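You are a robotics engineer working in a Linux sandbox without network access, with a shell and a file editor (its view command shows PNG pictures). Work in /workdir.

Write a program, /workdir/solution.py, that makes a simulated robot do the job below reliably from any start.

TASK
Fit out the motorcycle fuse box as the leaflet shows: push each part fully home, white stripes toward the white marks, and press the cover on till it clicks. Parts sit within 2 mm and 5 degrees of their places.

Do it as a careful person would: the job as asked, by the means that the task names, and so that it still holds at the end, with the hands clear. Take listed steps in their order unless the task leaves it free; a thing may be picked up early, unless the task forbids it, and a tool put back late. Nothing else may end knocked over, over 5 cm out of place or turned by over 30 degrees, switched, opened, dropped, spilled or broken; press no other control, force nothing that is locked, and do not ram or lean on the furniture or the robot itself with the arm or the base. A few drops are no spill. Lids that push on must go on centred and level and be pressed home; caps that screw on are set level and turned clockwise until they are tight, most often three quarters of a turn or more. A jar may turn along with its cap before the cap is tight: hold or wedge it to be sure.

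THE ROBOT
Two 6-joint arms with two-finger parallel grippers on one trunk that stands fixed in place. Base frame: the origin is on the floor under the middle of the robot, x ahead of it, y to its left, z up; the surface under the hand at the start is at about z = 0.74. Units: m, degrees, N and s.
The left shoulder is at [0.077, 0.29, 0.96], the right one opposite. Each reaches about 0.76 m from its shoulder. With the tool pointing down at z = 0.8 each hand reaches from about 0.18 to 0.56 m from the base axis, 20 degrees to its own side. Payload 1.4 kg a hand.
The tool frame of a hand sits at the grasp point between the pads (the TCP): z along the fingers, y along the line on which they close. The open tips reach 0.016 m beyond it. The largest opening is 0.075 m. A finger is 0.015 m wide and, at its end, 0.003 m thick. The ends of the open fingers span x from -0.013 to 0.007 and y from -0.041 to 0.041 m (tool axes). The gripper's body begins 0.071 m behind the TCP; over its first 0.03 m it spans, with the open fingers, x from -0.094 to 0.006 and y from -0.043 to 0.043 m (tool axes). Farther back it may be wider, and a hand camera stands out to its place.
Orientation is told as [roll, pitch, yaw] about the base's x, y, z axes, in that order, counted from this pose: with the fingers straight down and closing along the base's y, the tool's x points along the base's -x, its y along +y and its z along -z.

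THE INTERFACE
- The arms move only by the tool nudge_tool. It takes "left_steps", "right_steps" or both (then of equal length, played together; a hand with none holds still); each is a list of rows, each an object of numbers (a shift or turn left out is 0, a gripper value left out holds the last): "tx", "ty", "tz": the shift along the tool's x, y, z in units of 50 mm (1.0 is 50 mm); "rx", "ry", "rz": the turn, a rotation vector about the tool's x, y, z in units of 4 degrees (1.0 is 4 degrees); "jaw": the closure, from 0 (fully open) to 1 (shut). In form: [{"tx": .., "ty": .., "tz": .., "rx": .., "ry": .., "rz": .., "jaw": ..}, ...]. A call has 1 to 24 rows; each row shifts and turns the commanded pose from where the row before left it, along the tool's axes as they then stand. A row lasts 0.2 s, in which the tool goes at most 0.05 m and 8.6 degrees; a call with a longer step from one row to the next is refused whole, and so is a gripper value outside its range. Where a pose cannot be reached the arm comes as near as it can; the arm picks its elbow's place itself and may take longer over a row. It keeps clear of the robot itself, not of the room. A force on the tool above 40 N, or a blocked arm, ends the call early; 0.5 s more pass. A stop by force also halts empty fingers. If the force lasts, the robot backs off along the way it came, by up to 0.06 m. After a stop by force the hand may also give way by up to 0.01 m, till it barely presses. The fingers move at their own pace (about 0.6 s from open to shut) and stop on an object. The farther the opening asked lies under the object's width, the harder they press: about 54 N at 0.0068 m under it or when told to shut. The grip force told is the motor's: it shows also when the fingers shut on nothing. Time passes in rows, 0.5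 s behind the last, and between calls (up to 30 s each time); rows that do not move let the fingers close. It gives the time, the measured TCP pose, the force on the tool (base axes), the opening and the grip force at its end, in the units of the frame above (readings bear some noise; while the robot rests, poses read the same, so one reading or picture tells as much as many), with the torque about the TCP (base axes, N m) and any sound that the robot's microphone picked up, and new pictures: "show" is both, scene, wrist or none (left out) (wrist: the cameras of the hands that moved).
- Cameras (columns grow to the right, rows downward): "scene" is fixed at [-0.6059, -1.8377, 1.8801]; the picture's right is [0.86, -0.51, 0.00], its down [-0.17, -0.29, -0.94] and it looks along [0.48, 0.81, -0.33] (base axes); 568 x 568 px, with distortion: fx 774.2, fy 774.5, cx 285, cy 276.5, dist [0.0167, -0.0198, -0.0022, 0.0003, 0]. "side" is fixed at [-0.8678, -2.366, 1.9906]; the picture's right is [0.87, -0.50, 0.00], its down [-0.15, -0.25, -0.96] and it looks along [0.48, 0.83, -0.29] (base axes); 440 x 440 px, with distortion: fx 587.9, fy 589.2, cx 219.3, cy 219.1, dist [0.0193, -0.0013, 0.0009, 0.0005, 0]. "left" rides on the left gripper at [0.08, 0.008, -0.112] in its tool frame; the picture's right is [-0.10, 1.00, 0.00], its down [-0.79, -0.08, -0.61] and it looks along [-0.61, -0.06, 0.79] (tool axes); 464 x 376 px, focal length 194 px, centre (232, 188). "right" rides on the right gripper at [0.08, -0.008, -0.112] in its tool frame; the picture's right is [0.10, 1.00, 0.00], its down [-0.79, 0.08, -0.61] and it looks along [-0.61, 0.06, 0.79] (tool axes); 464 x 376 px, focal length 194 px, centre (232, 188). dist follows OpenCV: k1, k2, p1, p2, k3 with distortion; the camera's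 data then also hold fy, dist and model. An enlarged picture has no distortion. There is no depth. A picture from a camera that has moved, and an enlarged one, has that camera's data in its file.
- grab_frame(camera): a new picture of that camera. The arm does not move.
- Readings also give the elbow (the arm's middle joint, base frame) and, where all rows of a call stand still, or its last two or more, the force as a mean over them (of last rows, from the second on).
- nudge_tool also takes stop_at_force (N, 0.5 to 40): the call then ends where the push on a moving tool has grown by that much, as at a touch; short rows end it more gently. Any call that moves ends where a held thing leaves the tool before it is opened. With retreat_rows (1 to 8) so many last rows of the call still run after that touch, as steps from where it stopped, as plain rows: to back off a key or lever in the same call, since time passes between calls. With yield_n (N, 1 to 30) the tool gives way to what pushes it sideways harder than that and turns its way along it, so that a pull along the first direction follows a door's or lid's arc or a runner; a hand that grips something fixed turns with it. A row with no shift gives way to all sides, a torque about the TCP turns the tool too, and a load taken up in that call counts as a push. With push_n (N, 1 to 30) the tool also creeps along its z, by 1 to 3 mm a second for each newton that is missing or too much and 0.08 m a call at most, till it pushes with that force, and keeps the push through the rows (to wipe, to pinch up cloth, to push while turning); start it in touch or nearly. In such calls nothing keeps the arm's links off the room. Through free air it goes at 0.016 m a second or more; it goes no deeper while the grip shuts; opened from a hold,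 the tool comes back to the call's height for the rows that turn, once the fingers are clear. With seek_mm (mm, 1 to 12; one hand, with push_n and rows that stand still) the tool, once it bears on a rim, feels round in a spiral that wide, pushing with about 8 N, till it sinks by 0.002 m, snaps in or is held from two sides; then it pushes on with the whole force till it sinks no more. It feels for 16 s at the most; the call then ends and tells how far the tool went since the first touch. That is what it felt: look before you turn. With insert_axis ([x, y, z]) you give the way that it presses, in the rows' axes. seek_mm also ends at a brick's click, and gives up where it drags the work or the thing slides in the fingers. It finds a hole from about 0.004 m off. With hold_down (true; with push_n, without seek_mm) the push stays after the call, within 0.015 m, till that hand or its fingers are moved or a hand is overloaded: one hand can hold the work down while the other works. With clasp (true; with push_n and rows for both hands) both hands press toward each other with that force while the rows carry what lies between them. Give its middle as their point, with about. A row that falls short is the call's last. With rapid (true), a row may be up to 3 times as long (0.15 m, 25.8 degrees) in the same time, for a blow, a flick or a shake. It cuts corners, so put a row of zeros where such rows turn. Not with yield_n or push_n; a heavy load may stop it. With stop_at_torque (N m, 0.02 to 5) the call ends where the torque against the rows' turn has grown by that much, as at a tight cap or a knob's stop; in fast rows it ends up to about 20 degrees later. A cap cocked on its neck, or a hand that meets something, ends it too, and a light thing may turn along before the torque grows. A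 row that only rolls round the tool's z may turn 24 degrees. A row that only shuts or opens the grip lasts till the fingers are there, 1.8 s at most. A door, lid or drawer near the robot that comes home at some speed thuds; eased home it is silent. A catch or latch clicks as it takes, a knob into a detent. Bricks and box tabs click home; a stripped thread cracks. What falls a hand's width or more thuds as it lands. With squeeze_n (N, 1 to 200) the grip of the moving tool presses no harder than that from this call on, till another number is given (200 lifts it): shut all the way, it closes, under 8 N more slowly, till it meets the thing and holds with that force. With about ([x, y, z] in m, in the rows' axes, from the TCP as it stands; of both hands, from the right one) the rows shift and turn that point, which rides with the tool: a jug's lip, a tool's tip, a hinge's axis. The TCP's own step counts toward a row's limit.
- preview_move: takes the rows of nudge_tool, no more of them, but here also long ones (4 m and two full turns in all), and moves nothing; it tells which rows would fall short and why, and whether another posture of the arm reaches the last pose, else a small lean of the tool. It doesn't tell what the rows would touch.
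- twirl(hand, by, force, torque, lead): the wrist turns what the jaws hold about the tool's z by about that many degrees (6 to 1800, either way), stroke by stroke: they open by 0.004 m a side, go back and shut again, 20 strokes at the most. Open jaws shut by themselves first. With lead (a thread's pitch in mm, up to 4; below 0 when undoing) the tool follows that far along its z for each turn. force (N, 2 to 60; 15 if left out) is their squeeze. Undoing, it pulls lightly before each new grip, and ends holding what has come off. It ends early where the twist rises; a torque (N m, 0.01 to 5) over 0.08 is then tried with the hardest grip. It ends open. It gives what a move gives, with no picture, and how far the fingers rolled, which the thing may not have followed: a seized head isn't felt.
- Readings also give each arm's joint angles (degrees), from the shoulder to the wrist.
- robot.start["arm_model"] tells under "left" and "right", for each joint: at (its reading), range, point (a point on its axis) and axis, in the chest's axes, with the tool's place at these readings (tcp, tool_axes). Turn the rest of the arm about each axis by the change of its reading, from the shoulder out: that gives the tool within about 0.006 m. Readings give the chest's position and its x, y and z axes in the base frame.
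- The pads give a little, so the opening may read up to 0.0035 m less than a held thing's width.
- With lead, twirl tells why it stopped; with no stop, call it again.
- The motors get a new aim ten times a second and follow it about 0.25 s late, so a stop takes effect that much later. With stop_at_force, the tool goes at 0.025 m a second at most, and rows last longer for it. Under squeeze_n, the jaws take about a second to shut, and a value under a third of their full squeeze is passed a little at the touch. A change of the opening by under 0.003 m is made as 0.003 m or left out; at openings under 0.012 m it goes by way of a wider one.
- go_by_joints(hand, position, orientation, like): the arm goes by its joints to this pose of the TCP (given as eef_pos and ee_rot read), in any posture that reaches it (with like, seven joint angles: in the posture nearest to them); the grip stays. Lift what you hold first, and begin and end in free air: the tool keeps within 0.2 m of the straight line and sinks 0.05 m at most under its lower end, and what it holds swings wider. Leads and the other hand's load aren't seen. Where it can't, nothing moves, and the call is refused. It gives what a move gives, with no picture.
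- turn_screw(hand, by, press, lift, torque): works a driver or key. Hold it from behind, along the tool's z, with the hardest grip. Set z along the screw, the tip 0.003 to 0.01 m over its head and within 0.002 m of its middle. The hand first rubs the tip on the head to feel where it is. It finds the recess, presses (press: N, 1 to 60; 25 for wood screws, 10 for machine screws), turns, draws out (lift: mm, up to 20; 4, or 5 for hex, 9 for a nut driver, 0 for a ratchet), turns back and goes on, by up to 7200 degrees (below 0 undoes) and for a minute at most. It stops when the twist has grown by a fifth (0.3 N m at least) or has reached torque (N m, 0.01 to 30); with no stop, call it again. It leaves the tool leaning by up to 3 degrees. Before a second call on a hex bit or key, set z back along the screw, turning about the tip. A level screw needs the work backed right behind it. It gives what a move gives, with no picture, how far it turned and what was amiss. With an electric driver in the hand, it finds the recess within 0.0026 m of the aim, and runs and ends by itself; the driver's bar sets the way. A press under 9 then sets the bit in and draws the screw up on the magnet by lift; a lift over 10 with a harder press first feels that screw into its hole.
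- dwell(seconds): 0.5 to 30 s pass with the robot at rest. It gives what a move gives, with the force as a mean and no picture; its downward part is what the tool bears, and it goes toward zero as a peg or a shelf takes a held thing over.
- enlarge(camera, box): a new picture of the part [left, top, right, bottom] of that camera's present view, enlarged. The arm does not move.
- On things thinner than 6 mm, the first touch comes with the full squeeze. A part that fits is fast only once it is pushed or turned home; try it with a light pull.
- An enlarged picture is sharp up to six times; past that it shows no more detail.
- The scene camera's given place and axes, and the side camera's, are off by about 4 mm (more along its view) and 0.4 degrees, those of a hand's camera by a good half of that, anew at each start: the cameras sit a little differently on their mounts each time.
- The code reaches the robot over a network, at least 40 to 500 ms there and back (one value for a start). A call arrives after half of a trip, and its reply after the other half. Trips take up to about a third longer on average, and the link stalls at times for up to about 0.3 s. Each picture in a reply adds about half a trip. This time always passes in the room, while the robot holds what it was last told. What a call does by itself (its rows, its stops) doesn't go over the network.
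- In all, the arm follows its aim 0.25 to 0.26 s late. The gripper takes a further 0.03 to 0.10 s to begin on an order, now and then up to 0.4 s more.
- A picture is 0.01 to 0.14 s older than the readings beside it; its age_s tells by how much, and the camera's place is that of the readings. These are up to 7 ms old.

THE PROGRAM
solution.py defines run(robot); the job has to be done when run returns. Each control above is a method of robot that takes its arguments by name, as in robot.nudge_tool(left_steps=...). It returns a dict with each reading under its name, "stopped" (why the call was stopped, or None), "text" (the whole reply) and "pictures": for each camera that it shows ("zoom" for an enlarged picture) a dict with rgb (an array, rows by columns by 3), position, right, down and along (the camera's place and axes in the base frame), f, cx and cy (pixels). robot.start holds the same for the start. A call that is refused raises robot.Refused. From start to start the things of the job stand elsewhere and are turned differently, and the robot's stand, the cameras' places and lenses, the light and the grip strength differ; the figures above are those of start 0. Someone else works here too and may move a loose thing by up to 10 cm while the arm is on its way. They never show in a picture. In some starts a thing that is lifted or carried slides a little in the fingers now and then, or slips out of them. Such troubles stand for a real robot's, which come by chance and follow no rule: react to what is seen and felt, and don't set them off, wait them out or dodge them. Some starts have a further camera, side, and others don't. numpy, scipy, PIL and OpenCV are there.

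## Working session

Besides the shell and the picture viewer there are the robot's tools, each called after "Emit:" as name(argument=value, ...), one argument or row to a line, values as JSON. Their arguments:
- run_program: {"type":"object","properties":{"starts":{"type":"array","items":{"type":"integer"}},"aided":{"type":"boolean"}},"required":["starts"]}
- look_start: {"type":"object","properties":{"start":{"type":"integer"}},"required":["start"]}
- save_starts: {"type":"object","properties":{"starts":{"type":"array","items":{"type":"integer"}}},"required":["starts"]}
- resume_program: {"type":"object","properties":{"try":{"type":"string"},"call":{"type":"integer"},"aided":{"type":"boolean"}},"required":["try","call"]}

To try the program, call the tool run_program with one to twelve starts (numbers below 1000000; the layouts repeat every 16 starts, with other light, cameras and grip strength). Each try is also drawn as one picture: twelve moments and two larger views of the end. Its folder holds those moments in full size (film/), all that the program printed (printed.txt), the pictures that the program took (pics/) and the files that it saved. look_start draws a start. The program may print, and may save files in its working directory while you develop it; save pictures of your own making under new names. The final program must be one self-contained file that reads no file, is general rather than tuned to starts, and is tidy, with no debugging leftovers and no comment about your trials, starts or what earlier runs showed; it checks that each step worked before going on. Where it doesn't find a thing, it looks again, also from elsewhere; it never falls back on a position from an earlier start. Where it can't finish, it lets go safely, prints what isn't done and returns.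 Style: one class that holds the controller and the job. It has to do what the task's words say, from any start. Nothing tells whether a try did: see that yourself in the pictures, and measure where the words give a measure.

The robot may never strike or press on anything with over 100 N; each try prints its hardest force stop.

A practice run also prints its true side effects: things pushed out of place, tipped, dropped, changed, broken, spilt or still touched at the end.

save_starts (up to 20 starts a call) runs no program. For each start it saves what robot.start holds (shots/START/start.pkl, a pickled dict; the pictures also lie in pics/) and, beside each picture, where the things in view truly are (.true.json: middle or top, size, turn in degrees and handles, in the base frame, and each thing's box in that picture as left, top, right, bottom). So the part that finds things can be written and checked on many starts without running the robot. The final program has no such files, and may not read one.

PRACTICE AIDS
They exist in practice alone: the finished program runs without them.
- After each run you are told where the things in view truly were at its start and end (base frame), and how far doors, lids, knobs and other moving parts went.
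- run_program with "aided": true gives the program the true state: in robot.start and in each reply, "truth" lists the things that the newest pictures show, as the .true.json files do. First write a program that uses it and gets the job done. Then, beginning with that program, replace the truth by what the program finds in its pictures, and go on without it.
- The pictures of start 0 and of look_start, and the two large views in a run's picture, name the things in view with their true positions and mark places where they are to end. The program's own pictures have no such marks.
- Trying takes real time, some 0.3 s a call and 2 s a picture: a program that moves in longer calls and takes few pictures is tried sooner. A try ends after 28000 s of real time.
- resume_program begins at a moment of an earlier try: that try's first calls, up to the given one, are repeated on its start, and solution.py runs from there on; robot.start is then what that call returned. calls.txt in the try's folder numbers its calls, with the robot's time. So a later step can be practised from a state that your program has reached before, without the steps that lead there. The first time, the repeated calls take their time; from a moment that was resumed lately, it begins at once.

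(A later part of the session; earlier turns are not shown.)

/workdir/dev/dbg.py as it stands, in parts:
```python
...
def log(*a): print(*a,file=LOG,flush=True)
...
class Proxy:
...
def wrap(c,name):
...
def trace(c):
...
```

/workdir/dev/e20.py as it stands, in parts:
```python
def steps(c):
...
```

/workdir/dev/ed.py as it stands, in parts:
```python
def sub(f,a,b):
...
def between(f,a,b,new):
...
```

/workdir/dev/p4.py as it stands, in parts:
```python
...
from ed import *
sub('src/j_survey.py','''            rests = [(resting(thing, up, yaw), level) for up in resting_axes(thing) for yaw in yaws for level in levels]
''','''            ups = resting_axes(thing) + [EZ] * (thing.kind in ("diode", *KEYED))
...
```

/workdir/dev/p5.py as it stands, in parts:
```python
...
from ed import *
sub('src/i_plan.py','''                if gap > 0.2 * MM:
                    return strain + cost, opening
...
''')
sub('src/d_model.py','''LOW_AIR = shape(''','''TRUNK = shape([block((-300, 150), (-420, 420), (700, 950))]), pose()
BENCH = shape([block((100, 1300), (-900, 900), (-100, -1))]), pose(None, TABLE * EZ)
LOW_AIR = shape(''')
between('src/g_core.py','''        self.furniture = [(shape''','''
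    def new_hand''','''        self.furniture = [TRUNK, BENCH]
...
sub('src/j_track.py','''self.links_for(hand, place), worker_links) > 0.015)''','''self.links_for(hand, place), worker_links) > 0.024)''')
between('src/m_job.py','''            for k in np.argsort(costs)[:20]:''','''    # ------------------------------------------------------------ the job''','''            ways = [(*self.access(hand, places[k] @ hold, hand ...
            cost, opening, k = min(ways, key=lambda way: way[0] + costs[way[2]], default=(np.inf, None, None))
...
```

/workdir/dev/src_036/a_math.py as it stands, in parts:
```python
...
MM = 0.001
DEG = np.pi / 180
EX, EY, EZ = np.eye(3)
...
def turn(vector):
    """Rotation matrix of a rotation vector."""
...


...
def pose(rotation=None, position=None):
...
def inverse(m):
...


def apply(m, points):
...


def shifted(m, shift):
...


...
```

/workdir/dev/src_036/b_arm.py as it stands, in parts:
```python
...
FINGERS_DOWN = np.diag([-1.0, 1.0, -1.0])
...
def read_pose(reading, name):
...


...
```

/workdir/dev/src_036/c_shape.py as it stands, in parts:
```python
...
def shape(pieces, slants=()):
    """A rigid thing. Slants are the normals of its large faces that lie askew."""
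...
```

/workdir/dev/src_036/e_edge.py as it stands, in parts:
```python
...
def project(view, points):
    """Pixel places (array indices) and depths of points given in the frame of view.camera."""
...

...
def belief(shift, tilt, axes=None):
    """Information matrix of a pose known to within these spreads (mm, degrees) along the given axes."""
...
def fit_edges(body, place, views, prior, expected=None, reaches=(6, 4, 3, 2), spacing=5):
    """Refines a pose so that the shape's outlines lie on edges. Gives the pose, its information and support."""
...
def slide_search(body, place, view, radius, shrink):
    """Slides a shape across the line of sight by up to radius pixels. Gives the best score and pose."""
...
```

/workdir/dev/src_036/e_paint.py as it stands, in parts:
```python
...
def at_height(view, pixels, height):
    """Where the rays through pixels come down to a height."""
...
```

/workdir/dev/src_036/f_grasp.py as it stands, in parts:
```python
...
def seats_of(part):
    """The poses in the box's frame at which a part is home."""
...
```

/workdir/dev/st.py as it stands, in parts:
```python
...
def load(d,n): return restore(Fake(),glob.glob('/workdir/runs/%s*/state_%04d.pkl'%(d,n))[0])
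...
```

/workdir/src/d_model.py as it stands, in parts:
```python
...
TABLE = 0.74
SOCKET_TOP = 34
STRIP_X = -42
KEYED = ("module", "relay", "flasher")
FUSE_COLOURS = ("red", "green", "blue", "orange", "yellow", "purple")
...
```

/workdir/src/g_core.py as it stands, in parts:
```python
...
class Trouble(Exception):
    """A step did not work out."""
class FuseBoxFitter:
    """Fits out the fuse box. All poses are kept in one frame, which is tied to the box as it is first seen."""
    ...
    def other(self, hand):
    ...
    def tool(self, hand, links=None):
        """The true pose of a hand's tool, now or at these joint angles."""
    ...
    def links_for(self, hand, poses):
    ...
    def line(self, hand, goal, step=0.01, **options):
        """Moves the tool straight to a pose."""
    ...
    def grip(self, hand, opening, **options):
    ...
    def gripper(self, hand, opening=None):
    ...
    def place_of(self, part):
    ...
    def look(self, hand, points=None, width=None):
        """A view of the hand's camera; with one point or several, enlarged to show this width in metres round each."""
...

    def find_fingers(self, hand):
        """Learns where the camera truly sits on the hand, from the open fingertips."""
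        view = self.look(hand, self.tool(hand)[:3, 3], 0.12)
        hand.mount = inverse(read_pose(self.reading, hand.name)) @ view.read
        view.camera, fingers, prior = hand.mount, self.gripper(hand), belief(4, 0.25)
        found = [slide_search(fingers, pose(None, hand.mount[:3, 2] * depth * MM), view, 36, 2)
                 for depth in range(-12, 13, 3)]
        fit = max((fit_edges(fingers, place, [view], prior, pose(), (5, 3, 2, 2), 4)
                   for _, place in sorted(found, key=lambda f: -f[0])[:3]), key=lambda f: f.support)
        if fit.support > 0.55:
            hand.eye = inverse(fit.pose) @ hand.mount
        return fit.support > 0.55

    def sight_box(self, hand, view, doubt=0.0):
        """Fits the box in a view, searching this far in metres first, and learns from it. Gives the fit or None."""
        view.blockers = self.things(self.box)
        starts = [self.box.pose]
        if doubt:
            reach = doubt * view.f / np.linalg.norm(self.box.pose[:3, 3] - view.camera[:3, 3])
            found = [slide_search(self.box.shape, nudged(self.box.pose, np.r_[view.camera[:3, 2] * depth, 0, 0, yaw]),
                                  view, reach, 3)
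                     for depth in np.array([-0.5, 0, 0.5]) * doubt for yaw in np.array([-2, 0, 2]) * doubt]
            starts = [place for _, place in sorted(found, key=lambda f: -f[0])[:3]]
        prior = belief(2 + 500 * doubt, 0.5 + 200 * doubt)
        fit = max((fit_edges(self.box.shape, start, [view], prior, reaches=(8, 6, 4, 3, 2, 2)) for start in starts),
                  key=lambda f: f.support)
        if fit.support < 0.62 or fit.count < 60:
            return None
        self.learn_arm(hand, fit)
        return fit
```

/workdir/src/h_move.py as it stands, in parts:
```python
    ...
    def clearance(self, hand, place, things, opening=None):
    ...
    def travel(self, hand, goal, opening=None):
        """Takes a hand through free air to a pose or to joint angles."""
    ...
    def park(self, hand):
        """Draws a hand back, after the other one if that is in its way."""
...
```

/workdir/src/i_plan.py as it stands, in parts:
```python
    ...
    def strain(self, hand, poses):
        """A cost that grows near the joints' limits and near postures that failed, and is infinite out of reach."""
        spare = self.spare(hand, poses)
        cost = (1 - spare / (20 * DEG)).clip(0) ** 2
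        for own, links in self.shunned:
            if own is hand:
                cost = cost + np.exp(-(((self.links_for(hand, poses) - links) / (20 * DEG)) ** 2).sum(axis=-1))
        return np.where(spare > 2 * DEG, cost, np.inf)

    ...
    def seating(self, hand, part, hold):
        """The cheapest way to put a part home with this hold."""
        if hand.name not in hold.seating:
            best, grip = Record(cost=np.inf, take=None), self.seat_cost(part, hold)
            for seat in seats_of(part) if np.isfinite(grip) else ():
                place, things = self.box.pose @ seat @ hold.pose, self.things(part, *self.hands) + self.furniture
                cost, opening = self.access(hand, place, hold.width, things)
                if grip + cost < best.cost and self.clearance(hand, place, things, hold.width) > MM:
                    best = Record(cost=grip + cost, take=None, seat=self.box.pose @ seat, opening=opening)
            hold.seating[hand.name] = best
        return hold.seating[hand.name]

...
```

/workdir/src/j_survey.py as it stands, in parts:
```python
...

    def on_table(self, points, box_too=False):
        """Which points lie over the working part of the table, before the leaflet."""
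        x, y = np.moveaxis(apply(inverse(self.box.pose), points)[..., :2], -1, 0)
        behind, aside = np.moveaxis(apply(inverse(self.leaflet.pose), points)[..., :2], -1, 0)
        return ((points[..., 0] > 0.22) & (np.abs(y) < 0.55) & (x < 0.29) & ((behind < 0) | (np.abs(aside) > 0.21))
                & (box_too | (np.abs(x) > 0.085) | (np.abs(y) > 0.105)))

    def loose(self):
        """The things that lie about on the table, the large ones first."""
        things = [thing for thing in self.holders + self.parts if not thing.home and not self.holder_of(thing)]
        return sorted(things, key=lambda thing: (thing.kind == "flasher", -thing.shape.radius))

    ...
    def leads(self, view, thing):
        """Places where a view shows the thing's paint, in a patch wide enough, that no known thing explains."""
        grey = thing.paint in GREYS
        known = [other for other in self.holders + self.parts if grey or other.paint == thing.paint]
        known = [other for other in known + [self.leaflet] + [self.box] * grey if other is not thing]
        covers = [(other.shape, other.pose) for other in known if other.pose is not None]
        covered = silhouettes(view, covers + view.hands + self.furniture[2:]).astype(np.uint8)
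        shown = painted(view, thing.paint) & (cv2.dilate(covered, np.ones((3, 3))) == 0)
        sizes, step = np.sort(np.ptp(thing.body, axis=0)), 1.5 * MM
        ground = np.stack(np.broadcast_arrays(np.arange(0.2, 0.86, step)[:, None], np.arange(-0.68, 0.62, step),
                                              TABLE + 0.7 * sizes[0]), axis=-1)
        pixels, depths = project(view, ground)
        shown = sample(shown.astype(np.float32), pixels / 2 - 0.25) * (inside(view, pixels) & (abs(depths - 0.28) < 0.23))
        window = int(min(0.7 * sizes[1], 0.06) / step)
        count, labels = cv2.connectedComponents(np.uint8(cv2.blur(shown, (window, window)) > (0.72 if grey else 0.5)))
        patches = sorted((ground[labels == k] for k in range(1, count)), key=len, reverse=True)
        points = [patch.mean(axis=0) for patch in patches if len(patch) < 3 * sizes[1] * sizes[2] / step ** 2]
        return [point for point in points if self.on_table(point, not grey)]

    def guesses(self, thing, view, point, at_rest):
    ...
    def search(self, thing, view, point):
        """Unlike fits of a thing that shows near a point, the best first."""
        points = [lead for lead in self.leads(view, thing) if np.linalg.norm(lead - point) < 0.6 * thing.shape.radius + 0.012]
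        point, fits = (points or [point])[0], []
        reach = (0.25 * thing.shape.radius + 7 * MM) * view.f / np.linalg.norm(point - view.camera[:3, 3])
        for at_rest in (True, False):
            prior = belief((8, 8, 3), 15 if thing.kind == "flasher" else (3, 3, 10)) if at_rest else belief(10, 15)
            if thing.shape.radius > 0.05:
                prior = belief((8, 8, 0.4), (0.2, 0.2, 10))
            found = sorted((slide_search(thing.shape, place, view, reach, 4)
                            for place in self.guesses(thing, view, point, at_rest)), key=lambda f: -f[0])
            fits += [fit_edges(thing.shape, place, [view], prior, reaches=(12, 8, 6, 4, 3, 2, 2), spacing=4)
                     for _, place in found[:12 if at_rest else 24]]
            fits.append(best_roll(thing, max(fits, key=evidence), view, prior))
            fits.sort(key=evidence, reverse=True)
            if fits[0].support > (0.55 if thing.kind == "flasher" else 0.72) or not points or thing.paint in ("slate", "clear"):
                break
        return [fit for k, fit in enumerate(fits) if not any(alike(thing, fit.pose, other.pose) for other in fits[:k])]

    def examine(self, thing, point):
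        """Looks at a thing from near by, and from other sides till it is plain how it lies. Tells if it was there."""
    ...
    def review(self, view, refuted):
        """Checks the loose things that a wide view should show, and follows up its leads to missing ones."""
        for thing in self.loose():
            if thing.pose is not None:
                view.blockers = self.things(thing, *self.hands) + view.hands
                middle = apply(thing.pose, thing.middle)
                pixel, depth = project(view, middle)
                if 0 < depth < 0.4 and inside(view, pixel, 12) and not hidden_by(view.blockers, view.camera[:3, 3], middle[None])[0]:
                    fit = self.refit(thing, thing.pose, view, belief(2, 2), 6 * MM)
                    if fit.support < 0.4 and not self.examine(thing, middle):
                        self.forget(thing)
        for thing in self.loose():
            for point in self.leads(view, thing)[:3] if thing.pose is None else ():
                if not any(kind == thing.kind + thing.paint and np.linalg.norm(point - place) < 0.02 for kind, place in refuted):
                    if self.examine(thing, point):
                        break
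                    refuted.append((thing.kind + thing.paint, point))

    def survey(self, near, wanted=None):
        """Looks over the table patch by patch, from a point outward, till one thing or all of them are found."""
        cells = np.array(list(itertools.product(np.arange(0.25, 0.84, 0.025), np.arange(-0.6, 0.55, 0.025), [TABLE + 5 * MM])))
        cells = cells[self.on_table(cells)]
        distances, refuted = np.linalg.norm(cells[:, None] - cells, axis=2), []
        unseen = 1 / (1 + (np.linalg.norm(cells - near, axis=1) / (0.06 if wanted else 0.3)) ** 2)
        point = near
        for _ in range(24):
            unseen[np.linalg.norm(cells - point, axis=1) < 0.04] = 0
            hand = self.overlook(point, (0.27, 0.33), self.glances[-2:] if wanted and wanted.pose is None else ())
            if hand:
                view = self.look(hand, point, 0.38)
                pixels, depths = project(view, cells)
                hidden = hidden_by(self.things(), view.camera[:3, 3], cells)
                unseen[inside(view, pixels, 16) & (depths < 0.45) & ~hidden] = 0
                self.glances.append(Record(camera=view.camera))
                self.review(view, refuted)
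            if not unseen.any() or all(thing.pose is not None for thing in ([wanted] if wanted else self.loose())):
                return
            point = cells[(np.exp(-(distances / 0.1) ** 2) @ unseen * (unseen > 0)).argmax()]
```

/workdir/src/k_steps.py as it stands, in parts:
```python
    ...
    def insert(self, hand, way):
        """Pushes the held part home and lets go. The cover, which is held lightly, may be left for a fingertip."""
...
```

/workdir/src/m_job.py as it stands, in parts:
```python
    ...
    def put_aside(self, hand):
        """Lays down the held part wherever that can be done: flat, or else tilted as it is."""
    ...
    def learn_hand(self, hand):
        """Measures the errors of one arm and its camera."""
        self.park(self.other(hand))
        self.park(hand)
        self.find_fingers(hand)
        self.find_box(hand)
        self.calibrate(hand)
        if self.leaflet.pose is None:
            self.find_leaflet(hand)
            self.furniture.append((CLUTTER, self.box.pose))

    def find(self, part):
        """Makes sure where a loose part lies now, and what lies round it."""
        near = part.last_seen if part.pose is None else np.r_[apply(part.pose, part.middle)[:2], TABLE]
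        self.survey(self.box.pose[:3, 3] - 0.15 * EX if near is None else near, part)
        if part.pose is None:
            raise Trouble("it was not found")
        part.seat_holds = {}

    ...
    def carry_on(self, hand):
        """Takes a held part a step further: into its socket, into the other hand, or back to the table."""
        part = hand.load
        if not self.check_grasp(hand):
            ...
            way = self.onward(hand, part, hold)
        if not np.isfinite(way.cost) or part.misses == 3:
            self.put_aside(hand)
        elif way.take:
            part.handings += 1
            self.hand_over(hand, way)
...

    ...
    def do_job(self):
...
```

View /workdir/dev/out/a.png

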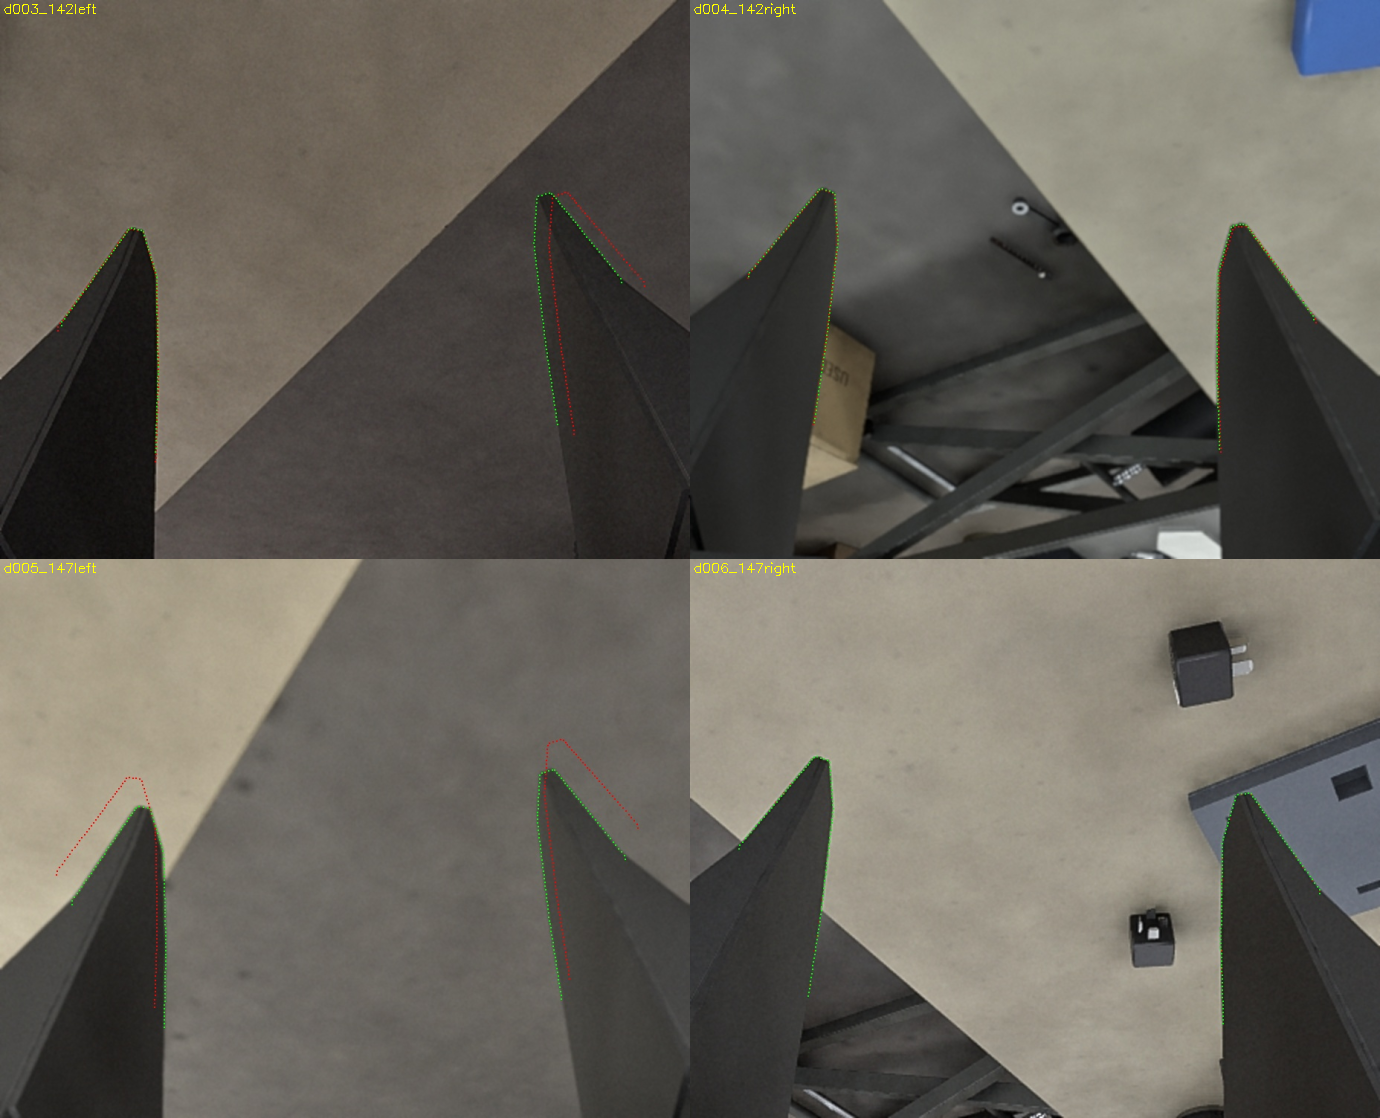

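```bash
cd /workdir && cat > dev/p7.py <<'EOF'
import sys; sys.path.insert(0,'dev')
from ed import *
between('src/g_core.py','    def find_fingers(','    def sight_box(','''    def find_fingers(self, hand):
        """Learns where the camera truly sits on the hand, from the open fingertips."""
        fits = []
        for y in (0.2, 0.05, 0.3):
            self.travel(hand, pose(turn(-25 * DEG * EY) @ FINGERS_DOWN, (0.36, y * hand.side, 1.0)), 0.075)
            view = self.look(hand, self.tool(hand)[:3, 3], 0.12)
            view.camera = hand.mount = inverse(read_pose(self.reading, hand.name)) @ view.read
            fingers = shape(self.gripper(hand).solids[:6])
            found = [slide_search(fingers, pose(None, hand.mount[:3, 2] * depth * MM), view, 36, 2)
                     for depth in range(-12, 13, 3)]
            fits += [fit_edges(fingers, place, [view], belief(4, 0.25), pose(), (5, 3, 2, 2), 4)
                     for _, place in sorted(found, key=lambda f: -f[0])[:3]]
            fit = max(fits, key=evidence)
            if fit.support > 0.8:
                break
        if fit.support > 0.55:
            hand.eye = inverse(fit.pose) @ hand.mount

''')
sub('src/m_job.py','''        self.park(self.other(hand))
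        self.park(hand)
        self.find_fingers(hand)''','''        self.park(self.other(hand))
        self.find_fingers(hand)''')
between('src/j_survey.py','    def on_table(','    def loose(','''    def on_table(self, points):
        """Which points lie over the working part of the table, before the leaflet."""
        x, y = np.moveaxis(apply(inverse(self.box.pose), points)[..., :2], -1, 0)
        behind, aside = np.moveaxis(apply(inverse(self.leaflet.pose), points)[..., :2], -1, 0)
        return (points[..., 0] > 0.22) & (np.abs(y) < 0.55) & (x < 0.29) & ((behind < 0) | (np.abs(aside) > 0.21))

    def over_box(self, points):
        return (np.abs(apply(inverse(self.box.pose), points)[..., :2]) < (0.085, 0.105)).all(axis=-1)

''')
sub('src/j_survey.py','''        return [point for point in points if self.on_table(point, not grey)]
''','''        if grey:
            return [point for point in points if self.on_table(point) and not self.over_box(point)]
        pairs = [(at_height(view, project(view, point)[0], ON_BOX), point) for point in points if self.on_table(point)]
        return [point for high, low in pairs for point in [high] * int(self.over_box(high)) + [low]]
''')
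sub('src/j_survey.py','''            if fits[0].support > (0.55 if thing.kind == "flasher" else 0.72) or not points or thing.paint in ("slate", "clear"):
                break
''','''            if (fits[0].support > (0.55 if thing.kind == "flasher" else 0.72) or thing.paint in ("slate", "clear")
                    or not (points or self.over_box(point))):
                break
''')
sub('src/j_survey.py','self.leads(view, thing)[:3] if','self.leads(view, thing)[:4] if')
sub('src/j_survey.py','''        cells = cells[self.on_table(cells)]
''','''        cells = cells[self.on_table(cells) & ~self.over_box(cells)]
''')
open('src/j_survey.py','a').write('''
    def search_box(self, part):
        """Looks for a part on the box, where its paint may not stand out, round the spot where it was lost."""
        for reach, count in ((0, 1), (0.02, 6), (0.04, 12), (0.06, 18)):
            for angle in np.arange(count) * 2 * np.pi / count:
                point = np.r_[part.last_seen[:2], ON_BOX + part.middle[2]] + reach * turn(angle * EZ) @ EX
                if self.over_box(point) and self.examine(part, point):
                    return
''')
sub('src/d_model.py','STRIP_X = -42\n','ON_BOX = TABLE + SOCKET_TOP * MM\nSTRIP_X = -42\n')
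sub('src/m_job.py','''        if part.pose is None:
            raise Trouble("it was not found")
''','''        if part.pose is None and part.last_seen is not None:
            self.search_box(part)
        if part.pose is None:
            raise Trouble("it was not found")
''')
sub('src/m_job.py','''        if not np.isfinite(way.cost) or part.misses == 3:
            self.put_aside(hand)
''','''        if not np.isfinite(way.cost) or part.misses == 3:
            self.shunned += [(hand, self.links_for(hand, self.box.pose @ seat @ hold.pose)) for seat in seats_of(part)]
            self.put_aside(hand)
''')
sub('src/i_plan.py','''            if own is hand:
''','''            if own is hand and np.isfinite(links).all():
''')
sub('src/i_plan.py','''                if grip + cost < best.cost and self.clearance(hand, place, things, hold.width) > MM:
                    best = Record(cost=grip + cost, take=None, seat=self.box.pose @ seat, opening=opening)
''','''                gap = self.clearance(hand, place, things, hold.width) if grip + cost < best.cost else 0
                cost += grip + (part.kind == "cover") * max(0, 2 - gap / (2 * MM))
                if cost < best.cost and gap > MM:
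                    best = Record(cost=cost, take=None, seat=self.box.pose @ seat, opening=opening)
''')
EOF
python dev/p7.py && grep -n "on_table(" src/*.py | cut -c1-140 && cat > dev/e25.py <<'EOF'
_run=run
def run(robot):
    c=FuseBoxFitter(Proxy(robot)); trace(c); steps(c)
    rng=np.random.default_rng(int(robot.start['left_eef_pos'][0]*1e4)); done=set()
    @wrap(c,'enter')
    def _(old,hand,seat,cams):
        p=hand.load
        if p.name in done or p.name not in ('diode','start relay','fan relay','flasher','green fuse','cover'): return old(hand,seat,cams)
        done.add(p.name); k=rng.integers(3)
        off=np.r_[rng.normal(size=2)*(0.0005,0.003,0.012)[k],p.length+(0.003,0.015,0.035)[k]]
        c.line(hand,shifted(seat,off)@inverse(hand.grasp)); log('> TEST DROP',p.name,(off*1000).round())
        c.grip(hand,hand.width+0.004); c.grip(hand,hand.width+0.008)
        hand.load.pose,hand.load=c.place_of(p),None
        raise Trouble('test drop')
    c.do_job(); log('## end t=%d cpu=%d'%(c.reading['clock'],time.process_time()))
EOF
./mk dev/dbg.py dev/e20.py dev/e25.py
```

```text
src/j_survey.py:20:    def on_table(self, points):
src/j_survey.py:57:            return [point for point in points if self.on_table(point) and not self.over_box(point)]
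src/j_survey.py:58:        pairs = [(at_height(view, project(view, point)[0], ON_BOX), point) for point in points if self.on_table(point)]
src/j_survey.py:148:        cells = cells[self.on_table(cells) & ~self.over_box(cells)]
```

Emit:
run_program(
  starts=[141,147,149,150],
  aided=true,
)

```text
start 141: the program ran to its end; ended at 2803 s after 1648 calls; force stops 0; side effects: none; picture: runs/040_start141/film.png
truly, at the start (base frame, m): red blade fuse middle [0.355, 0.164, 0.742], turned 51.0 degrees; green blade fuse middle [0.357, 0.286, 0.742], turned -112.0 degrees; blue blade fuse middle [0.492, 0.196, 0.742], turned 143.0 degrees; orange blade fuse middle [0.333, 0.077, 0.742], turned 79.0 degrees; yellow blade fuse middle [0.41, 0.168, 0.742], turned 104.0 degrees; black relay middle [0.385, -0.06, 0.754], turned -78.0 degrees; black relay middle [0.764, -0.064, 0.754], turned 29.0 degrees; black relay middle [0.479, -0.404, 0.754], turned -23.0 degrees; flasher can middle [0.585, 0.21, 0.755], turned -134.0 degrees; ignition module middle [0.616, -0.432, 0.752], turned 49.0 degrees; brown diode middle [0.412, 0.074, 0.746], turned 29.0 degrees; clear fuse cover middle [0.304, -0.169, 0.752], turned 70.0 degrees; fuse holder middle [0.535, 0.31, 0.748], turned -90.0 degrees; relay holder middle [0.545, -0.25, 0.748], turned -90.0 degrees
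truly, at the end (base frame, m): red blade fuse middle [0.51, 0.095, 0.777], turned 90.0 degrees; green blade fuse middle [0.51, 0.069, 0.777], turned -90.0 degrees; blue blade fuse middle [0.51, 0.043, 0.777], turned -90.0 degrees; orange blade fuse middle [0.51, 0.017, 0.777], turned -90.0 degrees; yellow blade fuse middle [0.51, -0.009, 0.777], turned -90.0 degrees; purple blade fuse middle [0.51, -0.035, 0.777], turned 90.0 degrees; black relay middle [0.562, 0.105, 0.782], turned -90.0 degrees; black relay middle [0.562, 0.005, 0.782], turned -90.0 degrees; black relay middle [0.562, 0.055, 0.782], turned -90.0 degrees; flasher can middle [0.562, -0.045, 0.786], turned -90.0 degrees; ignition module middle [0.615, 0.07, 0.791], turned -90.0 degrees; brown diode middle [0.614, -0.02, 0.779], turned 91.0 degrees; clear fuse cover middle [0.51, 0.03, 0.779], turned -90.0 degrees; fuse holder middle [0.535, 0.31, 0.748], turned -90.0 degrees; relay holder middle [0.545, -0.25, 0.748], turned -90.0 degrees
diode: test drop
start relay: test drop
fan relay: test drop
flasher: test drop
green fuse: test drop
cover: out of reach
All parts are home and the cover is on.

start 147: the program ran to its end; ended at 8153 s after 4708 calls; force stops 3, the hardest at 42 N; side effects: none; picture: runs/040_start147/film.png
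truly, at the start (base frame, m): green blade fuse middle [0.582, 0.05, 0.742], turned -175.0 degrees; blue blade fuse middle [0.538, 0.041, 0.742], turned 165.0 degrees; orange blade fuse middle [0.401, -0.084, 0.742], turned -102.0 degrees; yellow blade fuse middle [0.456, 0.078, 0.742], turned -3.0 degrees; purple blade fuse middle [0.691, 0.037, 0.742], turned -101.0 degrees; black relay middle [0.426, -0.208, 0.754], turned 127.0 degrees; black relay middle [0.44, -0.442, 0.754], turned 75.0 degrees; black relay middle [0.621, -0.549, 0.754], turned 157.0 degrees; flasher can middle [0.357, 0.235, 0.755], turned -94.0 degrees; ignition module middle [0.44, -0.299, 0.752], turned 96.0 degrees; brown diode middle [0.481, 0.257, 0.746], turned -145.0 degrees; clear fuse cover middle [0.339, -0.114, 0.752], turned -95.0 degrees; fuse holder middle [0.585, 0.16, 0.748], turned -90.0 degrees; relay holder middle [0.595, -0.4, 0.748], turned -90.0 degrees
truly, at the end (base frame, m): green blade fuse middle [0.56, -0.081, 0.777], turned -90.0 degrees; blue blade fuse middle [0.56, -0.107, 0.777], turned -90.0 degrees; orange blade fuse middle [0.56, -0.133, 0.777], turned -90.0 degrees; yellow blade fuse middle [0.56, -0.159, 0.777], turned -90.0 degrees; purple blade fuse middle [0.56, -0.185, 0.777], turned 90.0 degrees; black relay middle [0.611, -0.145, 0.782], turned -89.0 degrees; black relay middle [0.613, -0.096, 0.784], turned -90.0 degrees; black relay middle [0.731, -0.148, 0.754], turned 56.0 degrees; flasher can middle [0.612, -0.195, 0.786], turned -90.0 degrees; ignition module middle [0.665, -0.079, 0.792], turned -90.0 degrees; brown diode middle [0.739, -0.215, 0.746], turned -143.0 degrees; clear fuse cover middle [0.56, -0.12, 0.78], turned 90.0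 degrees; relay holder middle [0.587, -0.398, 0.748], turned -90.0 degrees
purple fuse: stopped in row 8 (left hand): the held thing left the tool; the comman
diode: test drop
diode: it does not go down
start relay: test drop
fan relay: test drop
fan relay: stopped in row 7 (right hand): the force on the tool passed its limit 
fan relay: the part is not where it was
flasher: test drop
flasher: it is out of reach
flasher: the fingers missed the part
flasher: the part is not where it was
flasher: out of reach
flasher: the part is not where it was
flasher: the part is not where it was
flasher: it is out of reach
flasher: the part is not where it was
flasher: the fingers missed the part
green fuse: test drop
green fuse: the fingers came up against something
orange fuse: the fingers came up against something
flasher: the part is not where it was
flasher: the part is not where it was
flasher: out of reach
cover: test drop
cover: it is out of reach
cover: it was not found
cover: it is out of reach
cover: it is out of reach
cover: it is out of reach
cover: it is out of reach
cover: it was not found
cover: it was not found
cover: it is out of reach
cover: it is out of reach
cover: it was not found
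Not done: cover

start 149: the program ran to its end; ended at 9244 s after 4878 calls; force stops 4, the hardest at 47 N; side effects: none; picture: runs/040_start149/film.png
truly, at the start (base frame, m): red blade fuse middle [0.648, 0.074, 0.742], turned 139.0 degrees; green blade fuse middle [0.423, -0.144, 0.742], turned 58.0 degrees; blue blade fuse middle [0.661, 0.141, 0.742], turned 106.0 degrees; orange blade fuse middle [0.364, -0.112, 0.742], turned -145.0 degrees; yellow blade fuse middle [0.485, -0.014, 0.742], turned -122.0 degrees; purple blade fuse middle [0.245, -0.032, 0.742], turned 147.0 degrees; black relay middle [0.401, -0.365, 0.754], turned 49.0 degrees; black relay middle [0.435, -0.429, 0.754], turned -84.0 degrees; black relay middle [0.375, -0.215, 0.754], turned 156.0 degrees; flasher can middle [0.496, 0.255, 0.755], turned 137.0 degrees; ignition module middle [0.314, -0.303, 0.752], turned -101.0 degrees; brown diode middle [0.543, 0.011, 0.746], turned -134.0 degrees; clear fuse cover middle [0.362, -0.015, 0.752], turned -4.0 degrees; fuse holder middle [0.535, 0.11, 0.748], turned -90.0 degrees; relay holder middle [0.545, -0.45, 0.748], turned -90.0 degrees
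truly, at the end (base frame, m): red blade fuse middle [0.51, -0.105, 0.777], turned 90.0 degrees; green blade fuse middle [0.51, -0.131, 0.777], turned -90.0 degrees; blue blade fuse middle [0.51, -0.157, 0.777], turned 90.0 degrees; orange blade fuse middle [0.51, -0.183, 0.777], turned -90.0 degrees; yellow blade fuse middle [0.51, -0.209, 0.777], turned 90.0 degrees; purple blade fuse middle [0.51, -0.235, 0.777], turned 90.0 degrees; black relay middle [0.562, -0.145, 0.782], turned -89.0 degrees; black relay middle [0.562, -0.195, 0.782], turned -90.0 degrees; black relay middle [0.562, -0.095, 0.782], turned -90.0 degrees; flasher can middle [0.562, -0.245, 0.786], turned -89.0 degrees; ignition module middle [0.614, -0.13, 0.79], turned -90.0 degrees; brown diode middle [0.614, -0.22, 0.779], turned -90.0 degrees; clear fuse cover middle [0.519, -0.17, 0.787], turned -90.0 degrees; relay holder middle [0.545, -0.45, 0.748], turned -90.0 degrees
diode: test drop
start relay: test drop
start relay: the part is not where it was
start relay: the part is not where it was
start relay: the fingers came down on something
start relay: the part is not where it was
fan relay: stopped in row 1 (left hand): the force on the tool passed its limit a
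fan relay: test drop
fan relay: the part is not where it was
fan relay: the part is not where it was
fan relay: the part is not where it was
fan relay: it was not found
fan relay: it was not found
fan relay: the part is not where it was
fan relay: the part is not where it was
fan relay: the part is not where it was
flasher: test drop
flasher: it lies turned in the fingers
flasher: it does not go down
flasher: it lies turned in the fingers
red fuse: the fingers came up against something
red fuse: it does not go down
green fuse: test drop
green fuse: the fingers came down on something
green fuse: the part is not where it was
yellow fuse: stopped in row 4 (right hand): the force on the tool passed its limit 
yellow fuse: stopped in row 5 (right hand): the force on the tool passed its limit 
cover: test drop
cover: it is out of reach
cover: it is out of reach
cover: it was not found
cover: it is out of reach
cover: it is out of reach
cover: it is out of reach
cover: it is out of reach
cover: it was not found
cover: it was not found
cover: it was not found
cover: the part is not where it was
Not done: cover

start 150: the program ran to its end; ended at 3306 s after 2179 calls; force stops 5, the hardest at 46 N; side effects: none; picture: runs/040_start150/film.png
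truly, at the start (base frame, m): red blade fuse middle [0.368, 0.273, 0.742], turned 74.0 degrees; green blade fuse middle [0.418, 0.151, 0.742], turned -67.0 degrees; blue blade fuse middle [0.417, 0.037, 0.742], turned 89.0 degrees; orange blade fuse middle [0.656, 0.168, 0.742], turned 66.0 degrees; yellow blade fuse middle [0.487, 0.313, 0.742], turned 163.0 degrees; purple blade fuse middle [0.641, 0.1, 0.742], turned 51.0 degrees; black relay middle [0.372, -0.279, 0.754], turned -150.0 degrees; black relay middle [0.727, -0.275, 0.754], turned -38.0 degrees; black relay middle [0.493, -0.234, 0.754], turned -65.0 degrees; flasher can middle [0.695, 0.07, 0.755], turned 86.0 degrees; ignition module middle [0.541, -0.215, 0.754], turned 112.0 degrees; brown diode middle [0.527, 0.098, 0.746], turned -169.0 degrees; clear fuse cover middle [0.322, -0.076, 0.752], turned 43.0 degrees; fuse holder middle [0.535, 0.21, 0.748], turned -90.0 degrees; relay holder middle [0.545, -0.35, 0.748], turned -90.0 degrees
truly, at the end (base frame, m): red blade fuse middle [0.51, -0.005, 0.777], turned 90.0 degrees; green blade fuse middle [0.51, -0.031, 0.777], turned 90.0 degrees; blue blade fuse middle [0.51, -0.057, 0.777], turned 90.0 degrees; orange blade fuse middle [0.51, -0.083, 0.777], turned -90.0 degrees; yellow blade fuse middle [0.51, -0.109, 0.777], turned 90.0 degrees; purple blade fuse middle [0.51, -0.135, 0.778], turned 90.0 degrees; black relay middle [0.562, 0.005, 0.783], turned -91.0 degrees; black relay middle [0.562, -0.095, 0.783], turned -89.0 degrees; black relay middle [0.562, -0.045, 0.782], turned -90.0 degrees; flasher can middle [0.562, -0.145, 0.786], turned -90.0 degrees; ignition module middle [0.615, -0.03, 0.791], turned -90.0 degrees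; brown diode middle [0.614, -0.12, 0.779], turned -91.0 degrees; clear fuse cover middle [0.51, -0.07, 0.779], turned -90.0 degrees; relay holder middle [0.545, -0.35, 0.748], turned -90.0 degrees; fuse holder middle [0.535, 0.21, 0.748], turned -90.0 degrees
cover: it is out of reach
ignition module: it does not go down
ignition module: stopped in row 3 (left hand): the force on the tool passed its limit a
diode: test drop
start relay: test drop
fan relay: test drop
fan relay: it does not go down
flasher: test drop
green fuse: test drop
cover: test drop
All parts are home and the cover is on.
```

```bash
cd /workdir; grep -n "^>\|^!!\|^##\|heard" runs/040_start147/trace.txt | awk '/DROP start relay/{f=1} f' | grep -v "hand_over\|touch_down" | cut -c1-175 | sed -n 1,60p
```

```text
230:> TEST DROP start relay [0 0 13]
231:!! TROUBLE @586 start relay test drop fit/carry_on/insert
234:> pick_up @705 start relay right c[0 1 0] z[0.7 0 -0.7] a244 p[-2  0 24] 1.9 [624 -57 782]
241:> insert @718 right c[0 1 0] z[0.7 0 -0.7] a261 p[-4  0 24] 1.2 [30 57 -19 8 -22 23]
254:  call 737  ['heard: snap'] [-7 -2 21] 27.0
261:> seat start relay HOME ['heard: snap']
262:## call 742 lights relay t=1168 cpu=181
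263:> pick_up @744 lights relay right c[1 0 0] z[0 1 0.1] a336 p[ 0 -3  6] 3.9 [445 -445 753]
278:> insert @778 left c[0 1 0] z[0.8 0 -0.6] a127 p[-13   1  28] 2.9 [-44 73 -49 15 36 -27]
341:  call 886  ['heard: snap'] [-5 3 26] 27.0
347:> seat lights relay HOME ['heard: snap']
348:## call 891 fan relay t=1353 cpu=196
349:> pick_up @897 fan relay right c[-1 0 0] z[0 0.8 0.6] a446 p[ 0 -4  9] 0.5 [621 -560 757]
355:> lay_down @911 right [356 113 754]
356:> pick_up @921 fan relay left c[1 0 0] z[0 1 0] a514 p[ 0 -2 15] 1.9 [356 113 754]
371:> insert @955 right c[0 1 0] z[0.5 0 -0.9] a124 p[-5  1 31] 0.5 [18 58 -30 33 -10 16]
375:> TEST DROP fan relay [-4 0 25]
376:!! TROUBLE @967 fan relay test drop fit/carry_on/insert
388:> pick_up @1092 fan relay right c[0 1 0] z[0.7 0 -0.7] a245 p[-2  0 24] 3.1 [622 -107 773]
395:!! TROUBLE @1108 fan relay stopped in row 7 (right hand): the force on the tool passed its limit at 40 N (the readings are from after the stop); the commanded pose is now 
407:> drag @1242 fan relay [640 -92 771] [-30 0 0]
423:> drag @1376 fan relay [639 -76 751] [-29 -8 0]
438:> pick_up @1503 fan relay right c[0 1 0] z[0.6 0 -0.8] a226 p[-4  0 26] 3.7 [623 -57 773]
444:  call 1516  ['heard: pop'] [-1 -1 -1] 27.3
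446:> insert @1517 right c[0 1 0] z[0.6 0 -0.8] a226 p[-4  0 26] 1.4 [19 53 -17 18 -13 16]
536:  call 1591  ['heard: snap'] [-4 -1 19] 27.0
542:> seat fan relay HOME ['heard: snap']
543:## call 1596 flasher t=2618 cpu=603
544:> pick_up @1598 flasher left c[-0.9 0.4 0] z[0.4 0.9 0.2] a237 p[ -4 -11   2] 1.9 [353 229 753]
560:> insert @1627 right c[0.2 1 0] z[0.5 -0.1 -0.9] a208 p[-6  1 35] 0.8 [13 55 -25 32 -12 22]
564:> TEST DROP flasher [0 0 13]
565:!! TROUBLE @1638 flasher test drop fit/carry_on/insert
579:!! TROUBLE @1716 flasher it is out of reach fit/fetch/move
583:> pick_up @1746 flasher right c[0.5 0.9 0] z[-0.9 0.5 0.1] a391 p[ 7 -4 13] 0.9 [716 -155 797]
589:!! TROUBLE @1760 flasher the fingers missed the part fit/fetch/move/pick_up/close_on
603:> drag @1875 flasher [682 -120 756] [-29 8 0]
627:> drag @2017 flasher [680 -116 761] [15 -26 0]
648:> drag @2150 flasher [687 -114 751] [40 -69 0]
656:!! TROUBLE @2162 flasher out of reach fit/fetch/move/drag/line
657:  call 2167  ['heard: pop'] [4 0 0] 75.0
661:> pick_up @2204 flasher right c[-0.8 0.1 0.6] z[-0.6 -0.5 -0.6] a304 p[ 1 11 17] 1.8 [728 -184 771]
664:!! TROUBLE @2209 flasher the part is not where it was fit/fetch/move/pick_up/come_down_on/track
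675:> pick_up @2241 flasher right c[0.5 0.9 0] z[-0.9 0.5 0.2] a229 p[15 -9 20] 1.3 [717 -155 796]
678:!! TROUBLE @2246 flasher the part is not where it was fit/fetch/move/pick_up/come_down_on/track
697:!! TROUBLE @2385 flasher it is out of reach fit/fetch/move
722:> pick_up @2546 flasher right c[-0.3 -0.1 -1] z[-0.3 -0.9 0.2] a35 p[ 5 27  9] 3.5 [671 -93 795]
724:!! TROUBLE @2549 flasher the part is not where it was fit/fetch/move/pick_up/come_down_on/track
744:> pick_up @2688 flasher right c[0.2 -0.8 -0.6] z[-0.9 -0.4 0.2] a71 p[24  6 18] 5.3 [658 -95 758]
750:!! TROUBLE @2705 flasher the fingers missed the part fit/fetch/move/pick_up/close_on
751:## call 2709 red fuse t=4952 cpu=1572
752:> pick_up @2714 red fuse left c[-1 0 0] z[0 -1 0] a23 p[ 0 14  0] 3.3 [371 33 741]
767:> insert @2748 right c[0 1 0] z[0.7 0 -0.7] a77 p[-6  0 19] 1.2 [32 48 -3 6 -22 25]
794:  call 2792  ['heard: snap'] [-3 -1 31] 4.5
801:> seat red fuse HOME ['heard: snap']
802:## call 2798 green fuse t=5066 cpu=1579
803:> pick_up @2803 green fuse left c[0.9 0 0.5] z[-0.2 0.9 0.3] a32 p[  2 -14   2] 1.9 [591 39 741]
808:> lay_down @2819 left [363 31 743]
810:> pick_up @2834 green fuse left c[-1 0 0] z[0 -1 0] a23 p[ 0 14  0] 3.0 [358 26 743]
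825:> insert @2868 right c[0 -1 0] z[-0.6 0 -0.8] a47 p[ 6 -2 22] 1.2 [28 48 -8 16 -16 25]
829:> TEST DROP green fuse [0 -13 42]
```

```bash
cd /workdir && sed -n 1,32p runs/040_start150/trace.txt | cut -c1-150; grep -n "^>\|^!!\|^##\|heard\|bear" runs/040_start150/trace.txt | awk '/ignition module t=/{f=1} /diode t=/{f=0} f' | cut -c1-175 | head -50
```

```text
  d001 find cover [336 -48] s0.61 e17 s0.09 e-37 s0.09 e-40 n108 up [0 0 1] z-5 True 0s
  d002 find cover [336 -48] s0.24 e-36 s0.23 e-40 n173 up [0 0 1] z9 False 0s
  d003 find cover [336 -48] s0.30 e-28 s0.09 e-59 n186 up [0 0 1] z-0 True 0s
  d004 find ignition module [529 -204] s0.86 e77 s0.67 e44 s0.54 e14 n190 up [1 0 0] z0 True 1s
  d005 find start relay [567 130] s0.19 e-31 s0.16 e-46 s0.14 e-56 n121 up [0 0 1] z1 False 1s
  d006 find diode [521 98] s0.87 e48 s0.77 e25 s0.66 e24 n115 up [1 0 0] z-0 True 1s
  d007 find red fuse [370 273] s0.91 e50 s0.51 e6 s0.19 e-26 n109 up [0 -1 0] z2 True 0s
  d008 find green fuse [415 155] s0.88 e47 s0.53 e8 s0.30 e-14 n110 up [0 1 0] z-3 True 1s
  d009 find blue fuse [411 35] s0.94 e49 s0.59 e15 s0.59 e12 n100 up [0 1 0] z-1 True 1s
  d010 find orange fuse [651 157] s0.90 e49 s0.53 e7 s0.30 e-15 n111 up [0 -1 0] z1 True 1s
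  d011 find yellow fuse [494 312] s0.97 e52 s0.58 e15 s0.34 e-11 n101 up [0 1 0] z2 True 1s
  d012 find purple fuse [632 90] s0.88 e43 s0.57 e12 s0.29 e-16 n101 up [0 1 0] z-0 True 1s
  d013 find flasher [466 209] s0.32 e-14 s0.29 e-19 s0.30 e-19 n155 up [1 0.2 -0.1] z-2 True 2s
  d014 find flasher [336 -50] s0.22 e-18 s0.29 e-18 s0.28 e-20 n146 up [-0.3 -0.5 0.8] z5 True 9s
  d015 find flasher [336 -50] s0.29 e-19 s0.22 e-24 s0.20 e-29 n181 up [1 0.1 -0.2] z13 True 2s
  d016 find flasher [578 146] s0.36 e-18 s0.26 e-28 s0.30 e-29 n150 up [0.9 -0.2 0.3] z7 True 3s
  d017 find relay holder [518 -351] s0.86 e63 s0.40 e-8 n157 up [0 0 1] z-1 True 1s
  d018 find cover [794 -133] s0.84 e21 s0.08 e-16 s0.10 e-22 n56 up [0 0 1] z9 True 0s
  d019 find start relay [360 -274] s0.95 e86 s0.82 e57 s0.76 e52 n172 up [0 -1 0] z-0 True 1s
  d020 find lights relay [480 -230] s0.94 e68 s0.79 e53 s0.74 e44 n142 up [0 -1 0] z-1 True 1s
  d021 find fuse holder [536 213] s0.68 e38 s0.43 e-3 n164 up [0 0 1] z0 True 1s
  d022 find fuse holder [536 213] s0.85 e90 s0.39 e-12 n224 up [0 0 1] z1 True 1s
  d023 find flasher [687 71] s0.82 e43 s0.69 e20 s0.67 e18 n171 up [-0.3 -0.9 0] z-4 True 2s
  d024 review s0.44 n114 [5.3 -3 2.9 4.1 1.4 0.2]
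  d025 find fan relay [712 -281] s0.95 e89 s0.80 e55 s0.78 e54 n178 up [0 -1 0] z-0 True 1s
## call 155 purple fuse t=237 cpu=46
> pick_up @160 purple fuse left c[-0.5 0 -0.9] z[0.5 -0.8 -0.3] a18 p[-3 15  6] 2.1 [639 100 743]
  d026 track s0.87 n129 [-1.3 -1 -0.5 -0.4 0.1 0.3]
  d027 track s0.89 n124 [-0.1 -0.6 0.7 0 0 0]
  settle [1.6 0.6 8.6] [0.7 0.8 -1.7]
  d028 shut at [-1.4 -1.4 0.2 -0.2 0.3 -0.2] [-4 2 7] 23.7
> lay_down @171 left [362 2 743]
57:## call 272 ignition module t=454 cpu=75
58:> pick_up @272 ignition module right c[0 -1 0] z[-1 0 0.2] a217 p[13  0 13] 3.1 [514 -223 753]
65:> hand_over @285 right c[0 -1 0] z[-1 0 0.2] a284 p[10  0 12] -> c[0 1 0] z[0.8 0 -0.7] a157 p[-4  0 44] 2.9
74:> insert @303 left c[0 1 0] z[0.8 0 -0.7] a198 p[-5  0 42] 1.6 [-36 68 -43 23 26 -24]
85:  bear 14 [-7 1 16] [0.7 0.7 6.6 1.4 -0.7]
86:  bear 18 [-9 4 17] [-0.3 -0.8 6.6 1.8 -0.6]
87:  bear 22 [-7 2 23] [-1.7 0.2 0.6 2.6 -0.5]
88:  bear 26 [-7 2 25] [-4.8 1.6 -4.9 3.1 -0.2]
89:  bear 30 [-4 2 25] [-7 2.1 -12 3.4 0.1]
90:  bear 34 [-5 3 36] [-8.2 2.5 -16.4 3.6 0.4]
91:  bear 38 [-10 6 38] [-8.9 2.8 -18.5 3.7 0.5]
93:  bear 3 [-4 3 1] [1 -1.2 3.2 2.6 -2.2]
97:!! TROUBLE @335 ignition module it does not go down fit/carry_on/insert
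100:> put_aside @339 left
101:> lay_down @339 left [330 118 752]
103:!! TROUBLE @343 ignition module stopped in row 3 (left hand): the force on the tool passed its limit at 40 N (the readings are from after the stop); the commanded pose is 
106:> pick_up @360 ignition module right c[0 1 0] z[0.7 0 -0.7] a486 p[-2  0 29] 1.6 [608 -35 777]
113:> insert @373 right c[0 1 0] z[0.7 0 -0.7] a487 p[-4  0 28] 0.8 [29 65 -37 25 -18 23]
128:  bear 14 [-8 -3 15] [-0.3 -0.5 4.7 0.1 -1.2]
129:  bear 18 [-7 -2 22] [0 -2.3 2.3 -0.6 -1]
130:  bear 22 [-6 -1 23] [-1.3 -3.6 -0.4 -0.9 -0.9]
131:  bear 26 [-7 -3 25] [-3.7 -4.9 -2.4 -1.5 -0.3]
132:  call 404  ['heard: snap'] [-4 0 26] 53.3
133:  bear 30 [-4 0 26] [-5.8 -6.2 -10.6 -1.6 0]
134:  bear 7.870000000000001 [2 1 12] [-2 -3.1 -1.5 -1.2 -0.8]
135:  bear 3 [6 2 -3] [-0.1 -1.2 2.3 -0.9 -1.2]
139:> seat ignition module HOME ['heard: snap']
```

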